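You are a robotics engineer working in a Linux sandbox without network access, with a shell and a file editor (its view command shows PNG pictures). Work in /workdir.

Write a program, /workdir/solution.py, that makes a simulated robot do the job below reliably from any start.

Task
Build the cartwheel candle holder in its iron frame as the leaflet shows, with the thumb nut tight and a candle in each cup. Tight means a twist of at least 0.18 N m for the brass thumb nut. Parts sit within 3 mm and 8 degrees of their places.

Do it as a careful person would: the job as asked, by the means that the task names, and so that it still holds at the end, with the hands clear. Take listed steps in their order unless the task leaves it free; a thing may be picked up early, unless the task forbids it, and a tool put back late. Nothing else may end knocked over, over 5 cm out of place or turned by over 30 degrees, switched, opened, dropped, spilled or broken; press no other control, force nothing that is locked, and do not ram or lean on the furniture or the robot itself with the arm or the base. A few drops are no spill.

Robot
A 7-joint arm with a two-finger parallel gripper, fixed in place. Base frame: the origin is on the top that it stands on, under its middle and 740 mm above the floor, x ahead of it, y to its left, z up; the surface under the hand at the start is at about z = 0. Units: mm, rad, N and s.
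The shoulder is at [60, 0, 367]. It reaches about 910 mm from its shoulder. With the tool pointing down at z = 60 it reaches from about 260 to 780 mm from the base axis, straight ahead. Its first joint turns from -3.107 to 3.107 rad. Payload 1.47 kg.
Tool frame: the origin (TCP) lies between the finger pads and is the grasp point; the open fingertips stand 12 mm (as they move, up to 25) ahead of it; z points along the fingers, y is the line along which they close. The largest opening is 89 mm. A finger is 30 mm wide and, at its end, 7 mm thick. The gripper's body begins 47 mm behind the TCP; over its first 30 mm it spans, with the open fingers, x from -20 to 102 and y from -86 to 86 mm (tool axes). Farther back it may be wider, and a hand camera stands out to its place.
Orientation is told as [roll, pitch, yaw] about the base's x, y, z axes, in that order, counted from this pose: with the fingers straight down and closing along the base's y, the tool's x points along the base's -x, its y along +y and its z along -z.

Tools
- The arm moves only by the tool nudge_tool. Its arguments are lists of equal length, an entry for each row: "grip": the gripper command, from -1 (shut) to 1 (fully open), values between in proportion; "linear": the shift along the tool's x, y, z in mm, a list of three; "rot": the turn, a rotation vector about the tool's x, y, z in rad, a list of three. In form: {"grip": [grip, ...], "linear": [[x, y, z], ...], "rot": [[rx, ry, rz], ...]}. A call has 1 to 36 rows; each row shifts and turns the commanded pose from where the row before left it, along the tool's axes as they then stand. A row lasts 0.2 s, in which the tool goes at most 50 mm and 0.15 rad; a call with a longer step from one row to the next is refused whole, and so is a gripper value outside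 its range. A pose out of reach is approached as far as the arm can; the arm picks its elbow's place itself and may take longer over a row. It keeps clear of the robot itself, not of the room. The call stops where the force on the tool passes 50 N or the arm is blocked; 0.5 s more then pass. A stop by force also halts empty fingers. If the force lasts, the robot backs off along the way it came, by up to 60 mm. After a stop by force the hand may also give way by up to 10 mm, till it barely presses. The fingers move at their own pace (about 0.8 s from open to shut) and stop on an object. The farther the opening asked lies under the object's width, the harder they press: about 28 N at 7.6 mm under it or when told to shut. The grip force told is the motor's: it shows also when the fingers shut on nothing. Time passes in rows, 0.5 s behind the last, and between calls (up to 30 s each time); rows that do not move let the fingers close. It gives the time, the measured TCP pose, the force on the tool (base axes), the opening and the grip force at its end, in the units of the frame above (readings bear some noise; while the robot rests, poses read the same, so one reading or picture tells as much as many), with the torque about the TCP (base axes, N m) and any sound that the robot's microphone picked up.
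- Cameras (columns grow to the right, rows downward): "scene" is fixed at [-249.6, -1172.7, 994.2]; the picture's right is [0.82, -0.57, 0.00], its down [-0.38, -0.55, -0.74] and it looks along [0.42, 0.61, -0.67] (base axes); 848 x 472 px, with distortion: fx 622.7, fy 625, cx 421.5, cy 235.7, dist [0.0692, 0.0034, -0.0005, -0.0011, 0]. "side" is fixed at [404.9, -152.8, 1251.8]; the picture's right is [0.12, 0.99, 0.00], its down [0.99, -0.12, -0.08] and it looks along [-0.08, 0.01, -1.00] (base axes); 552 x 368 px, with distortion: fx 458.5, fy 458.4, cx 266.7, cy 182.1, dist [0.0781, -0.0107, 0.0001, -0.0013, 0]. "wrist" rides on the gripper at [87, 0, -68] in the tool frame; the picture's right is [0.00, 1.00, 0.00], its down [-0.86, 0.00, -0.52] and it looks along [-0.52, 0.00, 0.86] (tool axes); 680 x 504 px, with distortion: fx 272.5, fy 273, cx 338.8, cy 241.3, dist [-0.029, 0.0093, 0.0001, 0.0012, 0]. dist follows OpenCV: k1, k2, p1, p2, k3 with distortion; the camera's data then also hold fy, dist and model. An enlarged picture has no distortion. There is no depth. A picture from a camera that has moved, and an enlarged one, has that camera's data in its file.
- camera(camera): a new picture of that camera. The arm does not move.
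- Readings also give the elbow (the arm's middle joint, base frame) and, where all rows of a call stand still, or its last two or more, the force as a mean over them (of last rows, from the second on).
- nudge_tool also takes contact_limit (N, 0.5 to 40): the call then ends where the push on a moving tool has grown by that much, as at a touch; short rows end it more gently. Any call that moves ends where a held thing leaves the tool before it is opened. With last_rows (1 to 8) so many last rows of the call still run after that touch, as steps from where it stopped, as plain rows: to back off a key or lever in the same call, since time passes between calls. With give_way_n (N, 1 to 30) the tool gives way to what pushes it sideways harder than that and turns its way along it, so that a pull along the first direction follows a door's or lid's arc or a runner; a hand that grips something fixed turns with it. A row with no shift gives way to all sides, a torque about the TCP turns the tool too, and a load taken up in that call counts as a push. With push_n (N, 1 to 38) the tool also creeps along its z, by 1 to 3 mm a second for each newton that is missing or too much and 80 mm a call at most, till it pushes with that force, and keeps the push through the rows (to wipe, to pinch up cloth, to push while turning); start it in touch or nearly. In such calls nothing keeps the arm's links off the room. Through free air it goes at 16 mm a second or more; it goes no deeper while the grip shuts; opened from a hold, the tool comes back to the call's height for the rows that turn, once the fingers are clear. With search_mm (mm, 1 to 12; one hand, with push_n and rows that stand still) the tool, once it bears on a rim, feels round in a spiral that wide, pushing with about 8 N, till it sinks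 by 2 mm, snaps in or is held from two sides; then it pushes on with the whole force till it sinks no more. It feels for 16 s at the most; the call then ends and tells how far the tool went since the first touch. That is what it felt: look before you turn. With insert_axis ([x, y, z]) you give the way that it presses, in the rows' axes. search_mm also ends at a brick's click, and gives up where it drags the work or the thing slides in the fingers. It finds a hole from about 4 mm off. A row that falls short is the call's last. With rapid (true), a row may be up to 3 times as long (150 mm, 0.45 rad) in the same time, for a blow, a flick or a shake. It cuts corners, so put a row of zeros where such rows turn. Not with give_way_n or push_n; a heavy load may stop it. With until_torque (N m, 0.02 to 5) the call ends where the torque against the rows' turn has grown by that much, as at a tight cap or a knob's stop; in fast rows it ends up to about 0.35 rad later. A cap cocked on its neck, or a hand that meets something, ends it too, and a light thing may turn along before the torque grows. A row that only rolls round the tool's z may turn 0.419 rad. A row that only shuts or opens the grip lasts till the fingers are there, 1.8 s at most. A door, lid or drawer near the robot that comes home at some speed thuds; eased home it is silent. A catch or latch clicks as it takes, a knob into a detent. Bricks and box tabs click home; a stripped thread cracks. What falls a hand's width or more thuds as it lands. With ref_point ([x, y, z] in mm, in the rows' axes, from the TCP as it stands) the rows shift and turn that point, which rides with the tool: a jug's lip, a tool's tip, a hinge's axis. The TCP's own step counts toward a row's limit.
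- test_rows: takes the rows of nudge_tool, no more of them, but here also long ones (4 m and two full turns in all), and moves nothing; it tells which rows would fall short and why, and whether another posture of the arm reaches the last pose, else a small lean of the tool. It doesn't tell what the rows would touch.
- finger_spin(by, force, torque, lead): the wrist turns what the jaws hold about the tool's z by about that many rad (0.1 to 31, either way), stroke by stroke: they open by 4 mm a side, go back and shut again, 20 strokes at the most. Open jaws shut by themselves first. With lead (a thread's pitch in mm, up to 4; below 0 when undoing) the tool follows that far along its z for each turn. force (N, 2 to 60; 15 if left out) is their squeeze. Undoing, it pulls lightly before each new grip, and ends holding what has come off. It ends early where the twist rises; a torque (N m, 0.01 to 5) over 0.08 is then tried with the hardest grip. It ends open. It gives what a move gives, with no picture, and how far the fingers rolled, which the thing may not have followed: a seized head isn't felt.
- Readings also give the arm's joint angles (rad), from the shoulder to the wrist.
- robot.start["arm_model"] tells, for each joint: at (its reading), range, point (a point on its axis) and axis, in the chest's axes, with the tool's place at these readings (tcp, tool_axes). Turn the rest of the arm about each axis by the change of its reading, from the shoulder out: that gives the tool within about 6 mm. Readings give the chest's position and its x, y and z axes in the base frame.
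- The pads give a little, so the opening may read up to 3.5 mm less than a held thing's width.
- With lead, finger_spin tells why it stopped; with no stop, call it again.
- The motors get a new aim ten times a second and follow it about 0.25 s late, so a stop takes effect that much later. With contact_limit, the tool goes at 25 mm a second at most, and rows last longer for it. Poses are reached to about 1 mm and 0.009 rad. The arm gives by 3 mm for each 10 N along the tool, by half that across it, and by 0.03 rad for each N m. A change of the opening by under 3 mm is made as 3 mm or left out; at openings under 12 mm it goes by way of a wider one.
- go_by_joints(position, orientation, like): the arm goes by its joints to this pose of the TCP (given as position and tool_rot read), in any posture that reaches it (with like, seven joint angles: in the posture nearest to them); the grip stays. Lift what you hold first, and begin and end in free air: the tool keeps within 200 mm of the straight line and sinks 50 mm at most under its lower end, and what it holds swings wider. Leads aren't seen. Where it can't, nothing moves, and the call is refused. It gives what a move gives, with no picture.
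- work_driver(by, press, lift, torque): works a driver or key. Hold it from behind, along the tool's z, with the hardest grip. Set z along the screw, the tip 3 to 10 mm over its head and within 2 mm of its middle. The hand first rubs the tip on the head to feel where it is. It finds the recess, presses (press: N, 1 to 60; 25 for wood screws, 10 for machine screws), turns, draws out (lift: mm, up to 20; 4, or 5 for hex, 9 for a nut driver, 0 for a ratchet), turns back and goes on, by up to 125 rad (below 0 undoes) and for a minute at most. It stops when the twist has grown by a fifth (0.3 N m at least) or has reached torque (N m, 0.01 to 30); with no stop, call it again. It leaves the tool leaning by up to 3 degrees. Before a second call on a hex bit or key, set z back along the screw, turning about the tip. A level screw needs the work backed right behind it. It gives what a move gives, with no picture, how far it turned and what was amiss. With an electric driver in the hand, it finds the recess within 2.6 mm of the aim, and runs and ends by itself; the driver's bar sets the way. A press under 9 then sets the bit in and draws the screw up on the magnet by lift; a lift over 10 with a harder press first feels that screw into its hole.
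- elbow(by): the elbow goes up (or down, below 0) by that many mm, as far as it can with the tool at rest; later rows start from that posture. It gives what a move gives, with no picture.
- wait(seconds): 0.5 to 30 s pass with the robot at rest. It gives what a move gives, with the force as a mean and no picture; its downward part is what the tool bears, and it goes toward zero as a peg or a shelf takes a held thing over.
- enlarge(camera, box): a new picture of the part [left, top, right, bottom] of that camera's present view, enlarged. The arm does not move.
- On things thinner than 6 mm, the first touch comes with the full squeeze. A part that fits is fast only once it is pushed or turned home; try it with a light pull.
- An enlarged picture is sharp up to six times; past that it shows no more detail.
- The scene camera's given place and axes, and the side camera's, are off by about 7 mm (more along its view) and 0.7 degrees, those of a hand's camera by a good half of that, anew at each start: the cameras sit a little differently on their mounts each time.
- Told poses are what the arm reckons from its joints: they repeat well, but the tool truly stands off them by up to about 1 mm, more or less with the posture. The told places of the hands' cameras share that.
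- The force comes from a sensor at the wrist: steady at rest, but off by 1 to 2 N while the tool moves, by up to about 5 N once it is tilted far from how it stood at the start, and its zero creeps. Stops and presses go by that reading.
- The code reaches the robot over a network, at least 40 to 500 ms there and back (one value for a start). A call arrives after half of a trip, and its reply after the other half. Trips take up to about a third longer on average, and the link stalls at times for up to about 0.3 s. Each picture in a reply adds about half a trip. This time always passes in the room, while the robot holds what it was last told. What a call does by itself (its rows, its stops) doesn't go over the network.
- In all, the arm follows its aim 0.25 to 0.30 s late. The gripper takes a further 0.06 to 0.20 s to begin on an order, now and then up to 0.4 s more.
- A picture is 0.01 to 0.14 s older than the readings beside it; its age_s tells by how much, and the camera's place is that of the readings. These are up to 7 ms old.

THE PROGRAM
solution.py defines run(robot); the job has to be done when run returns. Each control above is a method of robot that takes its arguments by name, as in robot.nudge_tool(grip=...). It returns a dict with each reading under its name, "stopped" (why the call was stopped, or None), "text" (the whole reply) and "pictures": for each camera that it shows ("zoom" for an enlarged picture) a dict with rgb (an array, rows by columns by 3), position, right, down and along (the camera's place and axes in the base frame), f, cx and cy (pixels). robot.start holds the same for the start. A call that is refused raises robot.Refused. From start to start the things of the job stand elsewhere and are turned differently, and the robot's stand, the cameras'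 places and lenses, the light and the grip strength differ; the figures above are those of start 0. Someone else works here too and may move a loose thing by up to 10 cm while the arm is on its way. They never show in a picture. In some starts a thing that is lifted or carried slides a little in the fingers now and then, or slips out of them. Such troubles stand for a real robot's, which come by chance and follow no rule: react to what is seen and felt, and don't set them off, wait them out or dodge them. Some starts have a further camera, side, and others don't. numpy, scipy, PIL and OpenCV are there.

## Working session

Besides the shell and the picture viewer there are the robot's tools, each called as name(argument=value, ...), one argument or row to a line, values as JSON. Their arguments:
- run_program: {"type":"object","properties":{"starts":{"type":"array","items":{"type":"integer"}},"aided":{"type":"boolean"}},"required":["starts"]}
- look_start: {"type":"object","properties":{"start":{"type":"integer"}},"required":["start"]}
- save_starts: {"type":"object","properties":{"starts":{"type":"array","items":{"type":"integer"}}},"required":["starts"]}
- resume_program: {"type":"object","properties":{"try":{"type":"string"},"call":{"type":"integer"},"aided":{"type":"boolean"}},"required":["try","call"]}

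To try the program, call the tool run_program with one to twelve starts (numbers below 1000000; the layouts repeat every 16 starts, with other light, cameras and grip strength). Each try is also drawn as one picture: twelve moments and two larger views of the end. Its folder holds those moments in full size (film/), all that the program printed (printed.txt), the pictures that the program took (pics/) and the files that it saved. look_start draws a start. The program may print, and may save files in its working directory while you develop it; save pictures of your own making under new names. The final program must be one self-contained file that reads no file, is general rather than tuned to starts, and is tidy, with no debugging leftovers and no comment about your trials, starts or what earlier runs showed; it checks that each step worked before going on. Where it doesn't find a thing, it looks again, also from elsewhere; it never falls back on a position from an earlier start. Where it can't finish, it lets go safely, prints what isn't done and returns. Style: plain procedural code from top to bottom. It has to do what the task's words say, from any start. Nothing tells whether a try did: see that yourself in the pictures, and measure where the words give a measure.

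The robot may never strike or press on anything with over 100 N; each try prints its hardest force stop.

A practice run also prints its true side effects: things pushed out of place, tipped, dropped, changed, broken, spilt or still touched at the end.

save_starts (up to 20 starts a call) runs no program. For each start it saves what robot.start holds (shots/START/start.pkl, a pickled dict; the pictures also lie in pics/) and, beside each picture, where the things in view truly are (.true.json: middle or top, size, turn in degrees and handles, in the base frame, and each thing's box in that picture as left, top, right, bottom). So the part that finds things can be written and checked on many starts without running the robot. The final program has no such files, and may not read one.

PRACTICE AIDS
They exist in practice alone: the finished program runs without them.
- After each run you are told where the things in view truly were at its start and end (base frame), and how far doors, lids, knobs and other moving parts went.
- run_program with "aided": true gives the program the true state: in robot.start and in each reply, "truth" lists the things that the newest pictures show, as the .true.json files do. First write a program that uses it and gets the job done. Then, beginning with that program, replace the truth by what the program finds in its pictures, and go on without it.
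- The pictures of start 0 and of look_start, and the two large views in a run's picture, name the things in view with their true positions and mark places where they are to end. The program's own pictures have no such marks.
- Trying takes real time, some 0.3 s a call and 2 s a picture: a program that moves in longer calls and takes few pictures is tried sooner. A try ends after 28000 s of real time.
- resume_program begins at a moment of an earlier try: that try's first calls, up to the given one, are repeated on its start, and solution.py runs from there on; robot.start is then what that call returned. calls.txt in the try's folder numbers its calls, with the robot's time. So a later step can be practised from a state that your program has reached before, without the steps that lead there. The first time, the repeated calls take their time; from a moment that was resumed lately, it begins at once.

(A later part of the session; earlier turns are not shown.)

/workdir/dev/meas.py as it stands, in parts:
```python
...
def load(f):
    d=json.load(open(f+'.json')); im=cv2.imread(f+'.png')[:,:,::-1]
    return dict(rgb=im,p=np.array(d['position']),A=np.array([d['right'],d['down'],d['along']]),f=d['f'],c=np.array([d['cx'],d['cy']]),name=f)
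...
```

View /workdir/tmp/m.png

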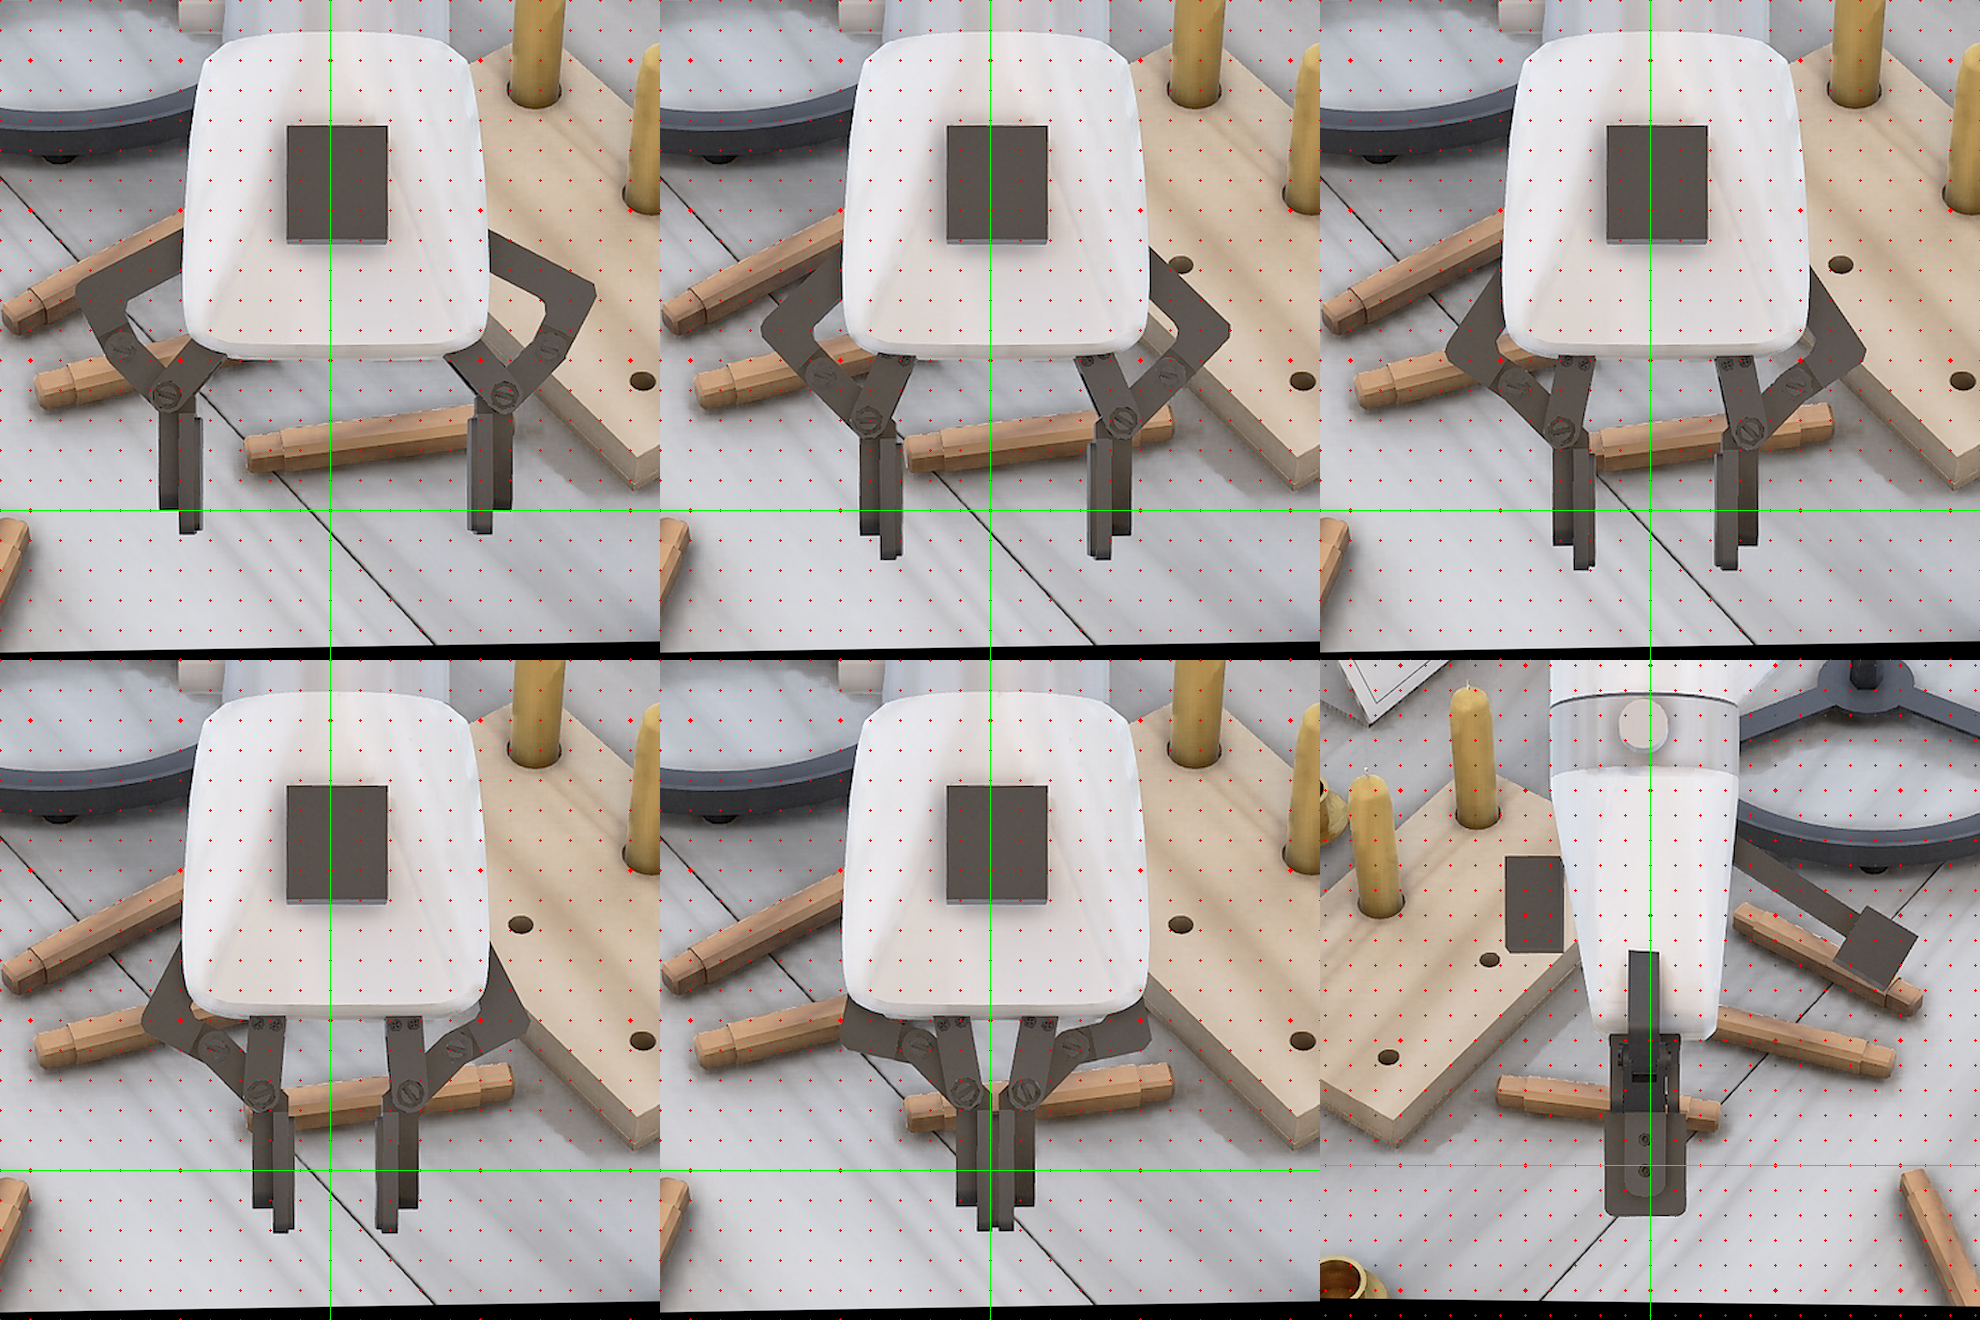

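View /workdir/tmp/m1.png

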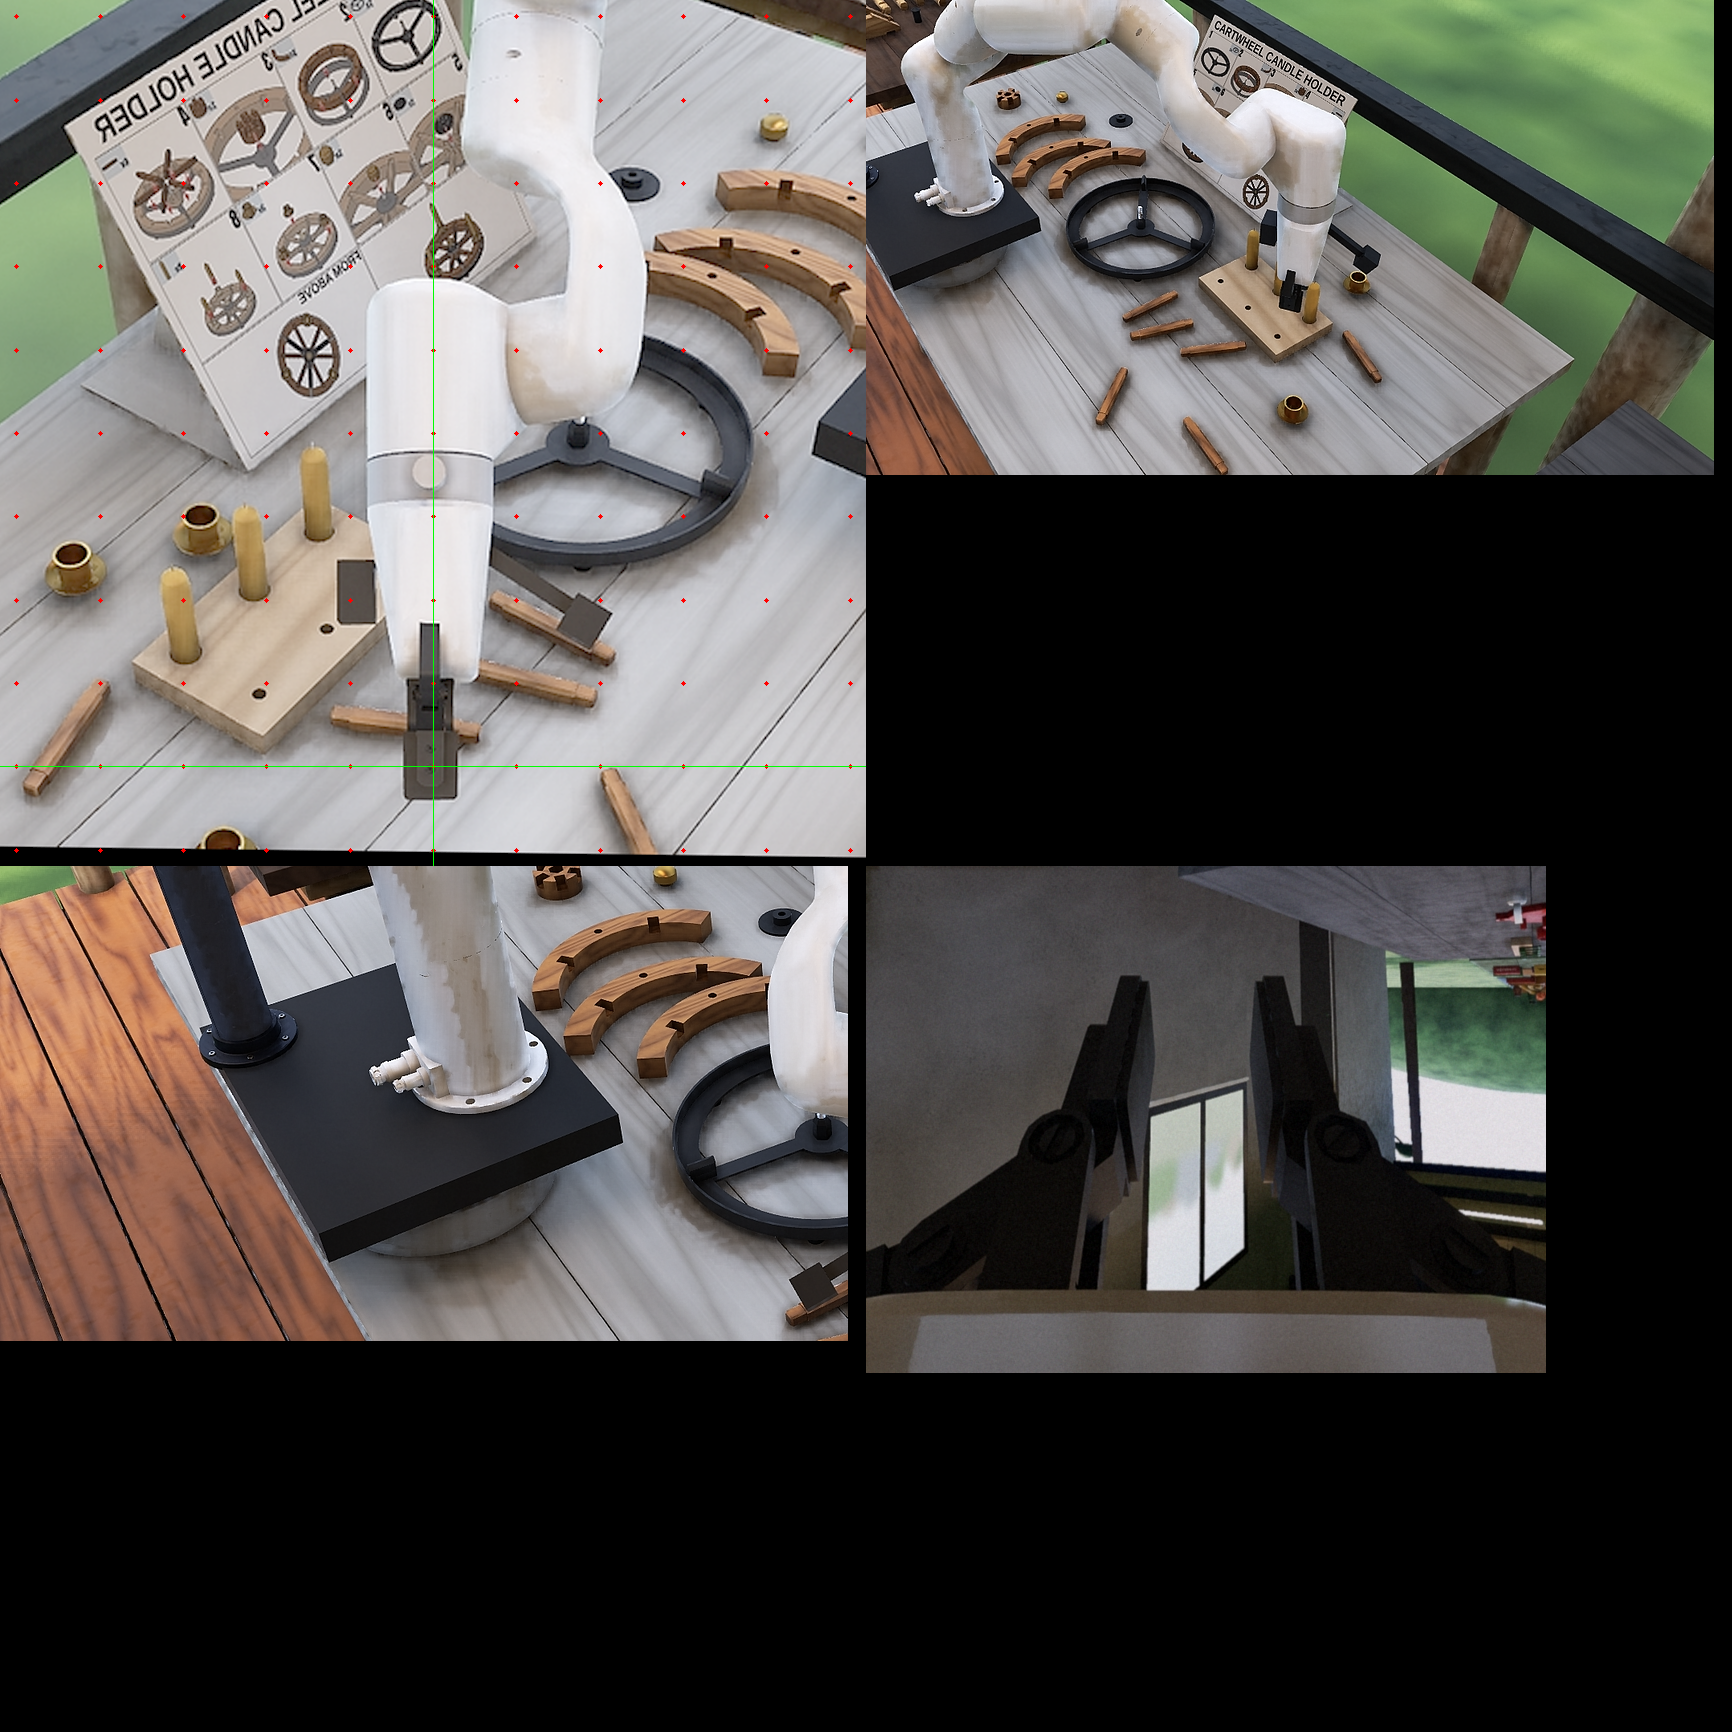

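```bash
cd /workdir && ls && ls dev runs && cat dev/base.py && cat dev/meas.py && cat dev/kin.py && cat dev/mont.py
```

```text
dev
pics
runs
shots
solution.py
start0
tmp
dev:
base.py
cal0.pkl
kin.py
m2.py
m3.py
m4.py
m_frame.py
meas.py
mont.py

runs:
002_start0
003_start0
004_start0
005_start0
007_start0
import numpy as np, cv2, json
from scipy.spatial.transform import Rotation as Rot
R0=np.diag([-1.,1,-1])
def rot_of(rpy): return Rot.from_euler('xyz', rpy).as_matrix() @ R0
def rpy_of(R): return Rot.from_matrix(R @ R0.T).as_euler('xyz')
class S: pass
st=S()
def note(r):
    st.r=r
    if 'position' in r:
        st.p=np.array(r['position'],float); st.R=rot_of(r['tool_rot'])
    return r
def begin(robot):
    st.robot=robot; st.grip=1.; note(robot.start)
def move(p,R=None,grip=None,step=45.,turn=0.14,**kw):
    R=st.R if R is None else R
    if grip is not None: st.grip=grip
    p=np.array(p,float)
    d=p-st.p; w=Rot.from_matrix(st.R.T@R).as_rotvec()
    n=int(max(1,np.ceil(np.linalg.norm(d)/step),np.ceil(np.linalg.norm(w)/turn)))
    Rc=st.R.copy(); lin=[];rot=[]
    for i in range(n):
        lin.append((Rc.T@d/n).tolist()); rot.append((w/n).tolist()); Rc=Rc@Rot.from_rotvec(w/n).as_matrix()
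    for i in range(0,n,36):
        r=note(st.robot.nudge_tool(grip=[st.grip]*len(lin[i:i+36]),linear=lin[i:i+36],rot=rot[i:i+36],**kw))
        if r['stopped']: print('STOP',r['stopped']); break
    return r
def jgo(p,R,like=None):
    p=np.array(p,float)
    if like is None:
        a=np.arctan2(p[1],p[0]-60); y=rpy_of(R)[2]
        like=[a,-0.2,0,2.2,0,1.0,(a-y+2*np.pi)%(2*np.pi)-np.pi]
    return note(st.robot.go_by_joints(position=p.tolist(),orientation=rpy_of(R).tolist(),like=[float(x) for x in like]))
CAM_P=np.array([87.,0,-68]); a_=np.arcsin(0.5184)
CAM_R=np.array([[0,1,0],[-np.cos(a_),0,-np.sin(a_)],[-np.sin(a_),0,np.cos(a_)]])
def zoom(pt,half):
    c=CAM_R@(st.R.T@(np.array(pt,float)-st.p)-CAM_P)
    x,y=c[:2]/c[2]; r2=x*x+y*y; k=1-0.029*r2+0.0093*r2*r2
    u,v=338.8+272.5*x*k,241.3+273*y*k
    h=272.5*half/c[2]
    box=[max(0,u-h),max(0,v-h*0.74),min(680,u+h),min(504,v+h*0.74)]
    r=st.robot.enlarge(camera='wrist',box=[int(round(b)) for b in box])
    return r['pictures']['zoom']
def view(pt,dist,yaw,lean,off=0.35):
    """tool pose: camera sees pt at angle off above its axis; tool leaned by lean about its y"""
    R=Rot.from_euler('z',yaw).as_matrix()@R0@Rot.from_euler('y',lean).as_matrix()
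    ray=CAM_R.T@np.array([0,-np.sin(off),np.cos(off)])
    return np.array(pt,float)-R@(CAM_P+dist*ray),R
import numpy as np, cv2, json, glob
from scipy.spatial.transform import Rotation as Rot
from scipy.optimize import least_squares
def load(f):
    d=json.load(open(f+'.json')); im=cv2.imread(f+'.png')[:,:,::-1]
    return dict(rgb=im,p=np.array(d['position']),A=np.array([d['right'],d['down'],d['along']]),f=d['f'],c=np.array([d['cx'],d['cy']]),name=f)
def cam(v,cal):
    A=Rot.from_rotvec(cal[3:6]).as_matrix()@v['A']
    return v['p']+v['A'].T@cal[:3],A
def proj(v,cal,P):
    p,A=cam(v,cal); q=(np.atleast_2d(P)-p)@A.T
    return q[:,:2]/q[:,2:]*v['f']+v['c']+(cal[6] if len(cal)>6 else 0)
def back(v,cal,uv,z):
    p,A=cam(v,cal); uv=np.atleast_2d(uv)-(cal[6] if len(cal)>6 else 0)
    d=np.c_[(uv-v['c'])/v['f'],np.ones(len(uv))]@A
    return p+d*((z-p[2])/d[:,2])[:,None]
def ortho(v,cal,c,z,half,res,yaw=0):
    n=int(2*half/res); g=(np.arange(n)-n/2)*res
    X,Y=np.meshgrid(g,-g); cs,sn=np.cos(yaw),np.sin(yaw)
    P=np.c_[c[0]+(cs*X-sn*Y).ravel(),c[1]+(sn*X+cs*Y).ravel(),np.full(n*n,z)]
    uv=proj(v,cal,P).reshape(n,n,2).astype(np.float32)
    return cv2.remap(np.ascontiguousarray(v['rgb']),uv[...,0],uv[...,1],cv2.INTER_CUBIC)
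def match(v,uv,nrm,reach):
    if 'L' not in v: v['L']=cv2.GaussianBlur(np.sqrt(v['rgb'].astype(np.float32)/255),(0,0),0.8)
    s=np.arange(-reach-1,reach+1.01,0.5); t=np.c_[-nrm[:,1],nrm[:,0]]
    prof=0
    for k in (-3,-1.5,0,1.5,3):
        q=(uv[:,None]+s[None,:,None]*nrm[:,None]+k*t[:,None]).astype(np.float32)
        prof=prof+cv2.remap(v['L'],q[...,0],q[...,1],cv2.INTER_CUBIC,borderMode=cv2.BORDER_REPLICATE)/5
    g=np.linalg.norm(prof[:,2:]-prof[:,:-2],axis=2); s=s[1:-1]
    w=g*np.exp(-0.5*(s/reach)**2*2); w[:,[0,-1]]=0
    w[:,1:-1]*=(g[:,1:-1]>=g[:,2:])&(g[:,1:-1]>=g[:,:-2])
    i=np.clip(w.argmax(1),1,len(s)-2); k=np.arange(len(i))
    a,b,c=g[k,i-1],g[k,i],g[k,i+1]
    d=s[i]+0.5*np.clip(0.5*(a-c)/np.minimum(a-2*b+c,-1e-9),-1,1)
    return d,b*(w[k,i]>0)
def fit(views,geo,x0,free,reaches,calf,thr=0.008):
    """geo(x,view)->P,T,mask in world"""
    x=dict(x0)
    for reach in reaches:
        M=[]
        for v in views:
            cal=calf(x); P,T,m=geo(x,v,cam(v,cal)[0])
            uv=proj(v,cal,P); t=proj(v,cal,P+0.1*T)-uv; t/=np.linalg.norm(t,axis=1)[:,None]; n=np.c_[-t[:,1],t[:,0]]
            h,w=v['rgb'].shape[:2]
            m=m&(uv[:,0]>4)&(uv[:,0]<w-4)&(uv[:,1]>4)&(uv[:,1]<h-4)
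            sc=v['f']/np.median((P-v['p'])@v['A'][2])
            d,g=match(v,uv,n,max(2,reach*sc)); m&=g>thr
            M.append((m,uv+d[:,None]*n,n,sc)); v['M']=M[-1]
        def res(y):
            xx=dict(x); xx.update(zip(free,y)); cal=calf(xx); out=[]
            for v,(m,tg,n,sc) in zip(views,M):
                P,_,_=geo(xx,v,cam(v,cal)[0]); out.append((((proj(v,cal,P)-tg)*n).sum(1)/sc)[m])
            return np.concatenate(out)
        r=least_squares(res,[x[k] for k in free],loss='cauchy',f_scale=max(0.1,reach/4),x_scale='jac',max_nfev=15)
        x.update(zip(free,r.x))
    print('n',len(r.fun),'med',np.median(np.abs(r.fun)))
    return x
def draw(v,geo,x,calf,gamma=0.6,k=2):
    cal=calf(x); P,T,m=geo(x,v,cam(v,cal)[0]); uv=proj(v,cal,P)
    im=(255*(v['rgb'][:,:,::-1]/255.)**gamma).astype(np.uint8); im=cv2.resize(im,None,fx=k,fy=k,interpolation=cv2.INTER_CUBIC)
    for u in uv[m]: cv2.circle(im,(int((u[0]+.5)*k),int((u[1]+.5)*k)),2,(0,255,0),-1)
    return im
def arc(r,z,a0=0,a1=2*np.pi,n=60,c=(0,0)):
    a=a0+(a1-a0)*(np.arange(n)+.5)/n
    return np.c_[c[0]+r*np.cos(a),c[1]+r*np.sin(a),np.full(n,z)],np.c_[-np.sin(a),np.cos(a),0*a]
def seg(a,b,n=10):
    a,b=np.array(a,float),np.array(b,float); t=(np.arange(n)+.5)/n
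    return a+t[:,None]*(b-a),np.tile((b-a)/np.linalg.norm(b-a),(n,1))
def rz(a): return Rot.from_euler('z',a).as_matrix()
import numpy as np, pickle
from scipy.spatial.transform import Rotation as Rot
d=pickle.load(open('/workdir/shots/0/start.pkl','rb')); m=d['arm_model']
ch=np.array(d['chest position'])
at=np.array(m['at']); ax=np.array(m['axis']); ax/=np.linalg.norm(ax,axis=1)[:,None]; pt=np.array(m['point'])+ch
def fk(q):
    R=np.eye(3); t=np.zeros(3); P=[];A=[]
    for i in range(7):
        P.append(R@pt[i]+t); A.append(R@ax[i])
        Ri=Rot.from_rotvec(ax[i]*(q[i]-at[i])).as_matrix()
        t=R@(pt[i]-Ri@pt[i])+t; R=R@Ri
    return R@(np.array(m['tcp'])+ch)+t, R@np.array(m['tool_axes']).T, np.array(P),np.array(A)
if __name__=='__main__':
    np.set_printoptions(precision=2,suppress=True)
    for x in fk(np.zeros(7)): print(x)
    for q4 in [-0.05,0,.1,.2,.3,.4,.5,2.8,2.9,3.0,3.159]:
        P=fk([0,0,0,q4,0,0,0])[2]; print(q4,np.linalg.norm(P[4]-P[0]))
    print(fk([-0.73, -0.4, 0.194, 2.58, 0.099, 0.962, 2.539])[:2])
    print(fk([1.899, 0.614, -1.037, 2.564, -0.965, -0.524, -1.936])[:2])
import sys, cv2, numpy as np
def mont(files,out,cols=2,scale=1.0,gamma=1.0):
    a=[cv2.imread(f) if isinstance(f,str) else f for f in files]
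    a=[x for x in a if x is not None]
    h=max(x.shape[0] for x in a); w=max(x.shape[1] for x in a)
    a=[cv2.copyMakeBorder(x,0,h-x.shape[0],0,w-x.shape[1],cv2.BORDER_CONSTANT) for x in a]
    while len(a)%cols: a.append(np.zeros_like(a[0]))
    m=np.vstack([np.hstack(a[i:i+cols]) for i in range(0,len(a),cols)])
    if gamma!=1: m=(255*(m/255.)**gamma).astype(np.uint8)
    if scale!=1: m=cv2.resize(m,None,fx=scale,fy=scale,interpolation=cv2.INTER_AREA if scale<1 else cv2.INTER_CUBIC)
    cv2.imwrite(out,m)
if __name__=='__main__':
    mont(sys.argv[4:],'/workdir/tmp/m.png',int(sys.argv[1]),float(sys.argv[2]),float(sys.argv[3]))
```

View /workdir/start0/pics/000_scene.png

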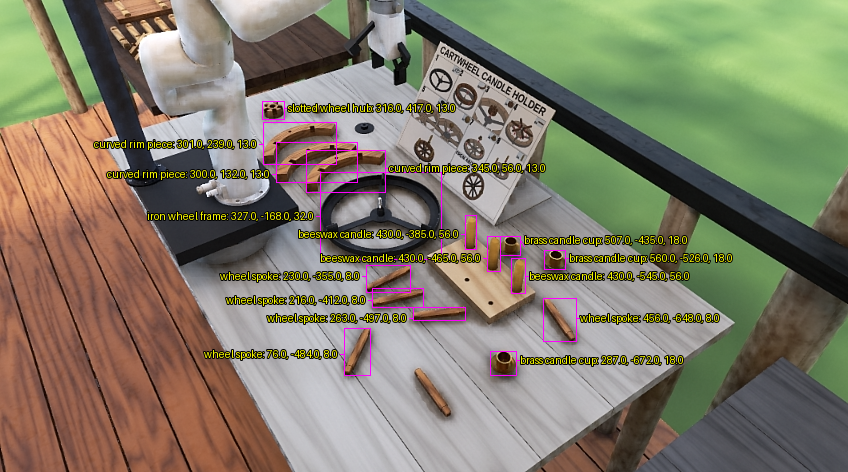

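View /workdir/start0/pics/000_wrist.png

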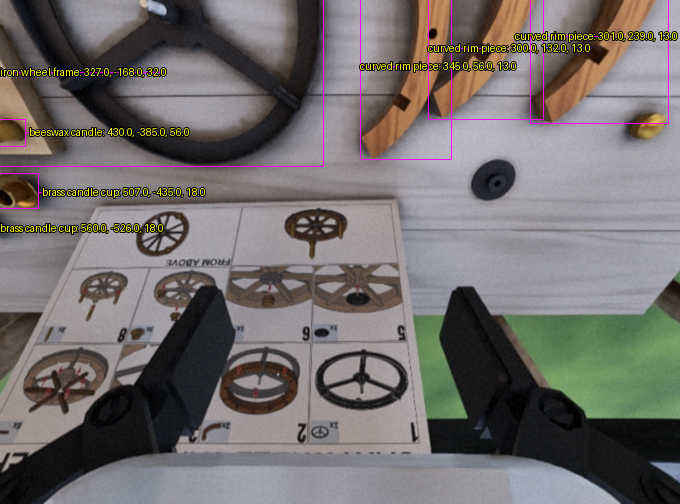

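```bash
cd /workdir && ls shots/*/pics | head -40; python3 dev/mont.py 2 1 1 shots/{1,2,3,4,5,6}/pics/000_scene.png; cp tmp/m.png tmp/m1.png; python3 dev/mont.py 2 1 1 shots/{7,8,9,10,11,12}/pics/000_scene.png; cp tmp/m.png tmp/m2.png; python3 dev/mont.py 2 1 1 shots/{13,14,15,16,18,23}/pics/000_scene.png; cp tmp/m.png tmp/m3.png; python3 - <<'E'
import pickle
d=pickle.load(open('shots/0/start.pkl','rb'))
for k,v in d.items():
    if k!='pictures': print(k,v)
for k,v in d['pictures'].items(): print(k,{a:b for a,b in v.items() if a!='rgb'})
E
```

```text
shots/0/pics:
000_scene.json
000_scene.png
000_scene.true.json
000_side.json
000_side.png
000_side.true.json
000_wrist.json
000_wrist.png
000_wrist.true.json

shots/1/pics:
000_scene.json
000_scene.png
000_scene.true.json
000_side.json
000_side.png
000_side.true.json
000_wrist.json
000_wrist.png
000_wrist.true.json

shots/10/pics:
000_scene.json
000_scene.png
000_scene.true.json
000_side.json
000_side.png
000_side.true.json
000_wrist.json
000_wrist.png
000_wrist.true.json

shots/11/pics:
000_scene.json
000_scene.png
000_scene.true.json
000_side.json
000_side.png
000_side.true.json
stopped None
text time_s: 0.0
position: [462.3, -7.5, 280.8]
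tool_rot: [0.002, 0.0, 0.001]
ft_force: [0.0, 0.0, 0.0]
moment: [0.0, 0.0, 0.0]
finger_gap: 88.8
gripper_force: 0.0
joint angles: [1.356, -0.604, -1.241, 2.323, -0.635, 1.127, -2.656]
elbow: [76.0, -158.9, 618.0]
chest position: [-0.1, -0.1, 367.1]
chest axes: [[1.0, 0.0004, 0.0], [-0.0004, 1.0, 0.0], [0.0, 0.0, 1.0]]
time_s 0.0
position [462.3, -7.5, 280.8]
tool_rot [0.002, 0.0, 0.001]
ft_force [0.0, 0.0, 0.0]
moment [0.0, 0.0, 0.0]
finger_gap 88.8
gripper_force 0.0
joint angles [1.356, -0.604, -1.241, 2.323, -0.635, 1.127, -2.656]
elbow [76.0, -158.9, 618.0]
chest position [-0.1, -0.1, 367.1]
chest axes [[1.0, 0.0004, 0.0], [-0.0004, 1.0, 0.0], [0.0, 0.0, 1.0]]
arm_model {'at': [1.35595, -0.60319, -1.24128, 2.32216, -0.63478, 1.12766, -2.65657], 'range': [[-3.05433, 3.05433], [-2.02458, 2.05949], [-3.05433, 3.05433], [-0.05236, 3.15905], [-3.05433, 3.05433], [-1.65806, 3.10669], [-3.05433, 3.05433]], 'point': [[60.0, 0.0, 0.0], [60.0, 0.0, 0.0], [24.6, -162.4, 241.3], [76.1, -159.3, 251.0], [395.0, -43.4, 160.7], [395.0, -43.4, 160.7], [462.3, -7.8, 63.7]], 'axis': [[0.0, 0.0, 1.0], [-0.977, 0.2132, 0.0], [-0.121, -0.5542, 0.8235], [-0.1499, 0.8303, 0.5367], [0.7996, 0.4211, -0.4281], [-0.4655, 0.885, 0.0011], [0.0001, 0.0013, -1.0]], 'slides': [False, False, False, False, False, False, False], 'tcp': [462.3, -7.7, -86.1], 'tool_axes': [[-1.0, 0.0008, -0.0001], [0.0008, 1.0, 0.0013], [0.0001, 0.0013, -1.0]]}
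scene {'position': array([ -249.6, -1172.7,   994.2]), 'right': array([ 0.8211, -0.5708,  0.    ]), 'down': array([-0.3825, -0.5502, -0.7423]), 'along': array([ 0.4237,  0.6095, -0.6701]), 'f': 622.7, 'cx': 421.5, 'cy': 235.7, 'fy': 625.0, 'dist': array([ 0.0692,  0.0034, -0.0005, -0.0011,  0.    ]), 'model': 'radial', 'age_s': 0.115}
wrist {'position': array([375.2,  -8.2, 347.9]), 'right': array([0.0011, 1.    , 0.0019]), 'down': array([ 0.8552, -0.0019,  0.5183]), 'along': array([ 0.5183,  0.0011, -0.8552]), 'f': 272.5, 'cx': 338.8, 'cy': 241.3, 'fy': 273.0, 'dist': array([-0.029 ,  0.0093,  0.0001,  0.0012,  0.    ]), 'model': 'radial', 'age_s': 0.022}
side {'position': array([ 404.9, -152.8, 1251.8]), 'right': array([0.1199, 0.9928, 0.    ]), 'down': array([ 0.9894, -0.1195, -0.0824]), 'along': array([-0.0818,  0.0099, -0.9966]), 'f': 458.5, 'cx': 266.7, 'cy': 182.1, 'fy': 458.4, 'dist': array([ 0.0781, -0.0107,  0.0001, -0.0013,  0.    ]), 'model': 'radial', 'age_s': 0.103}
```

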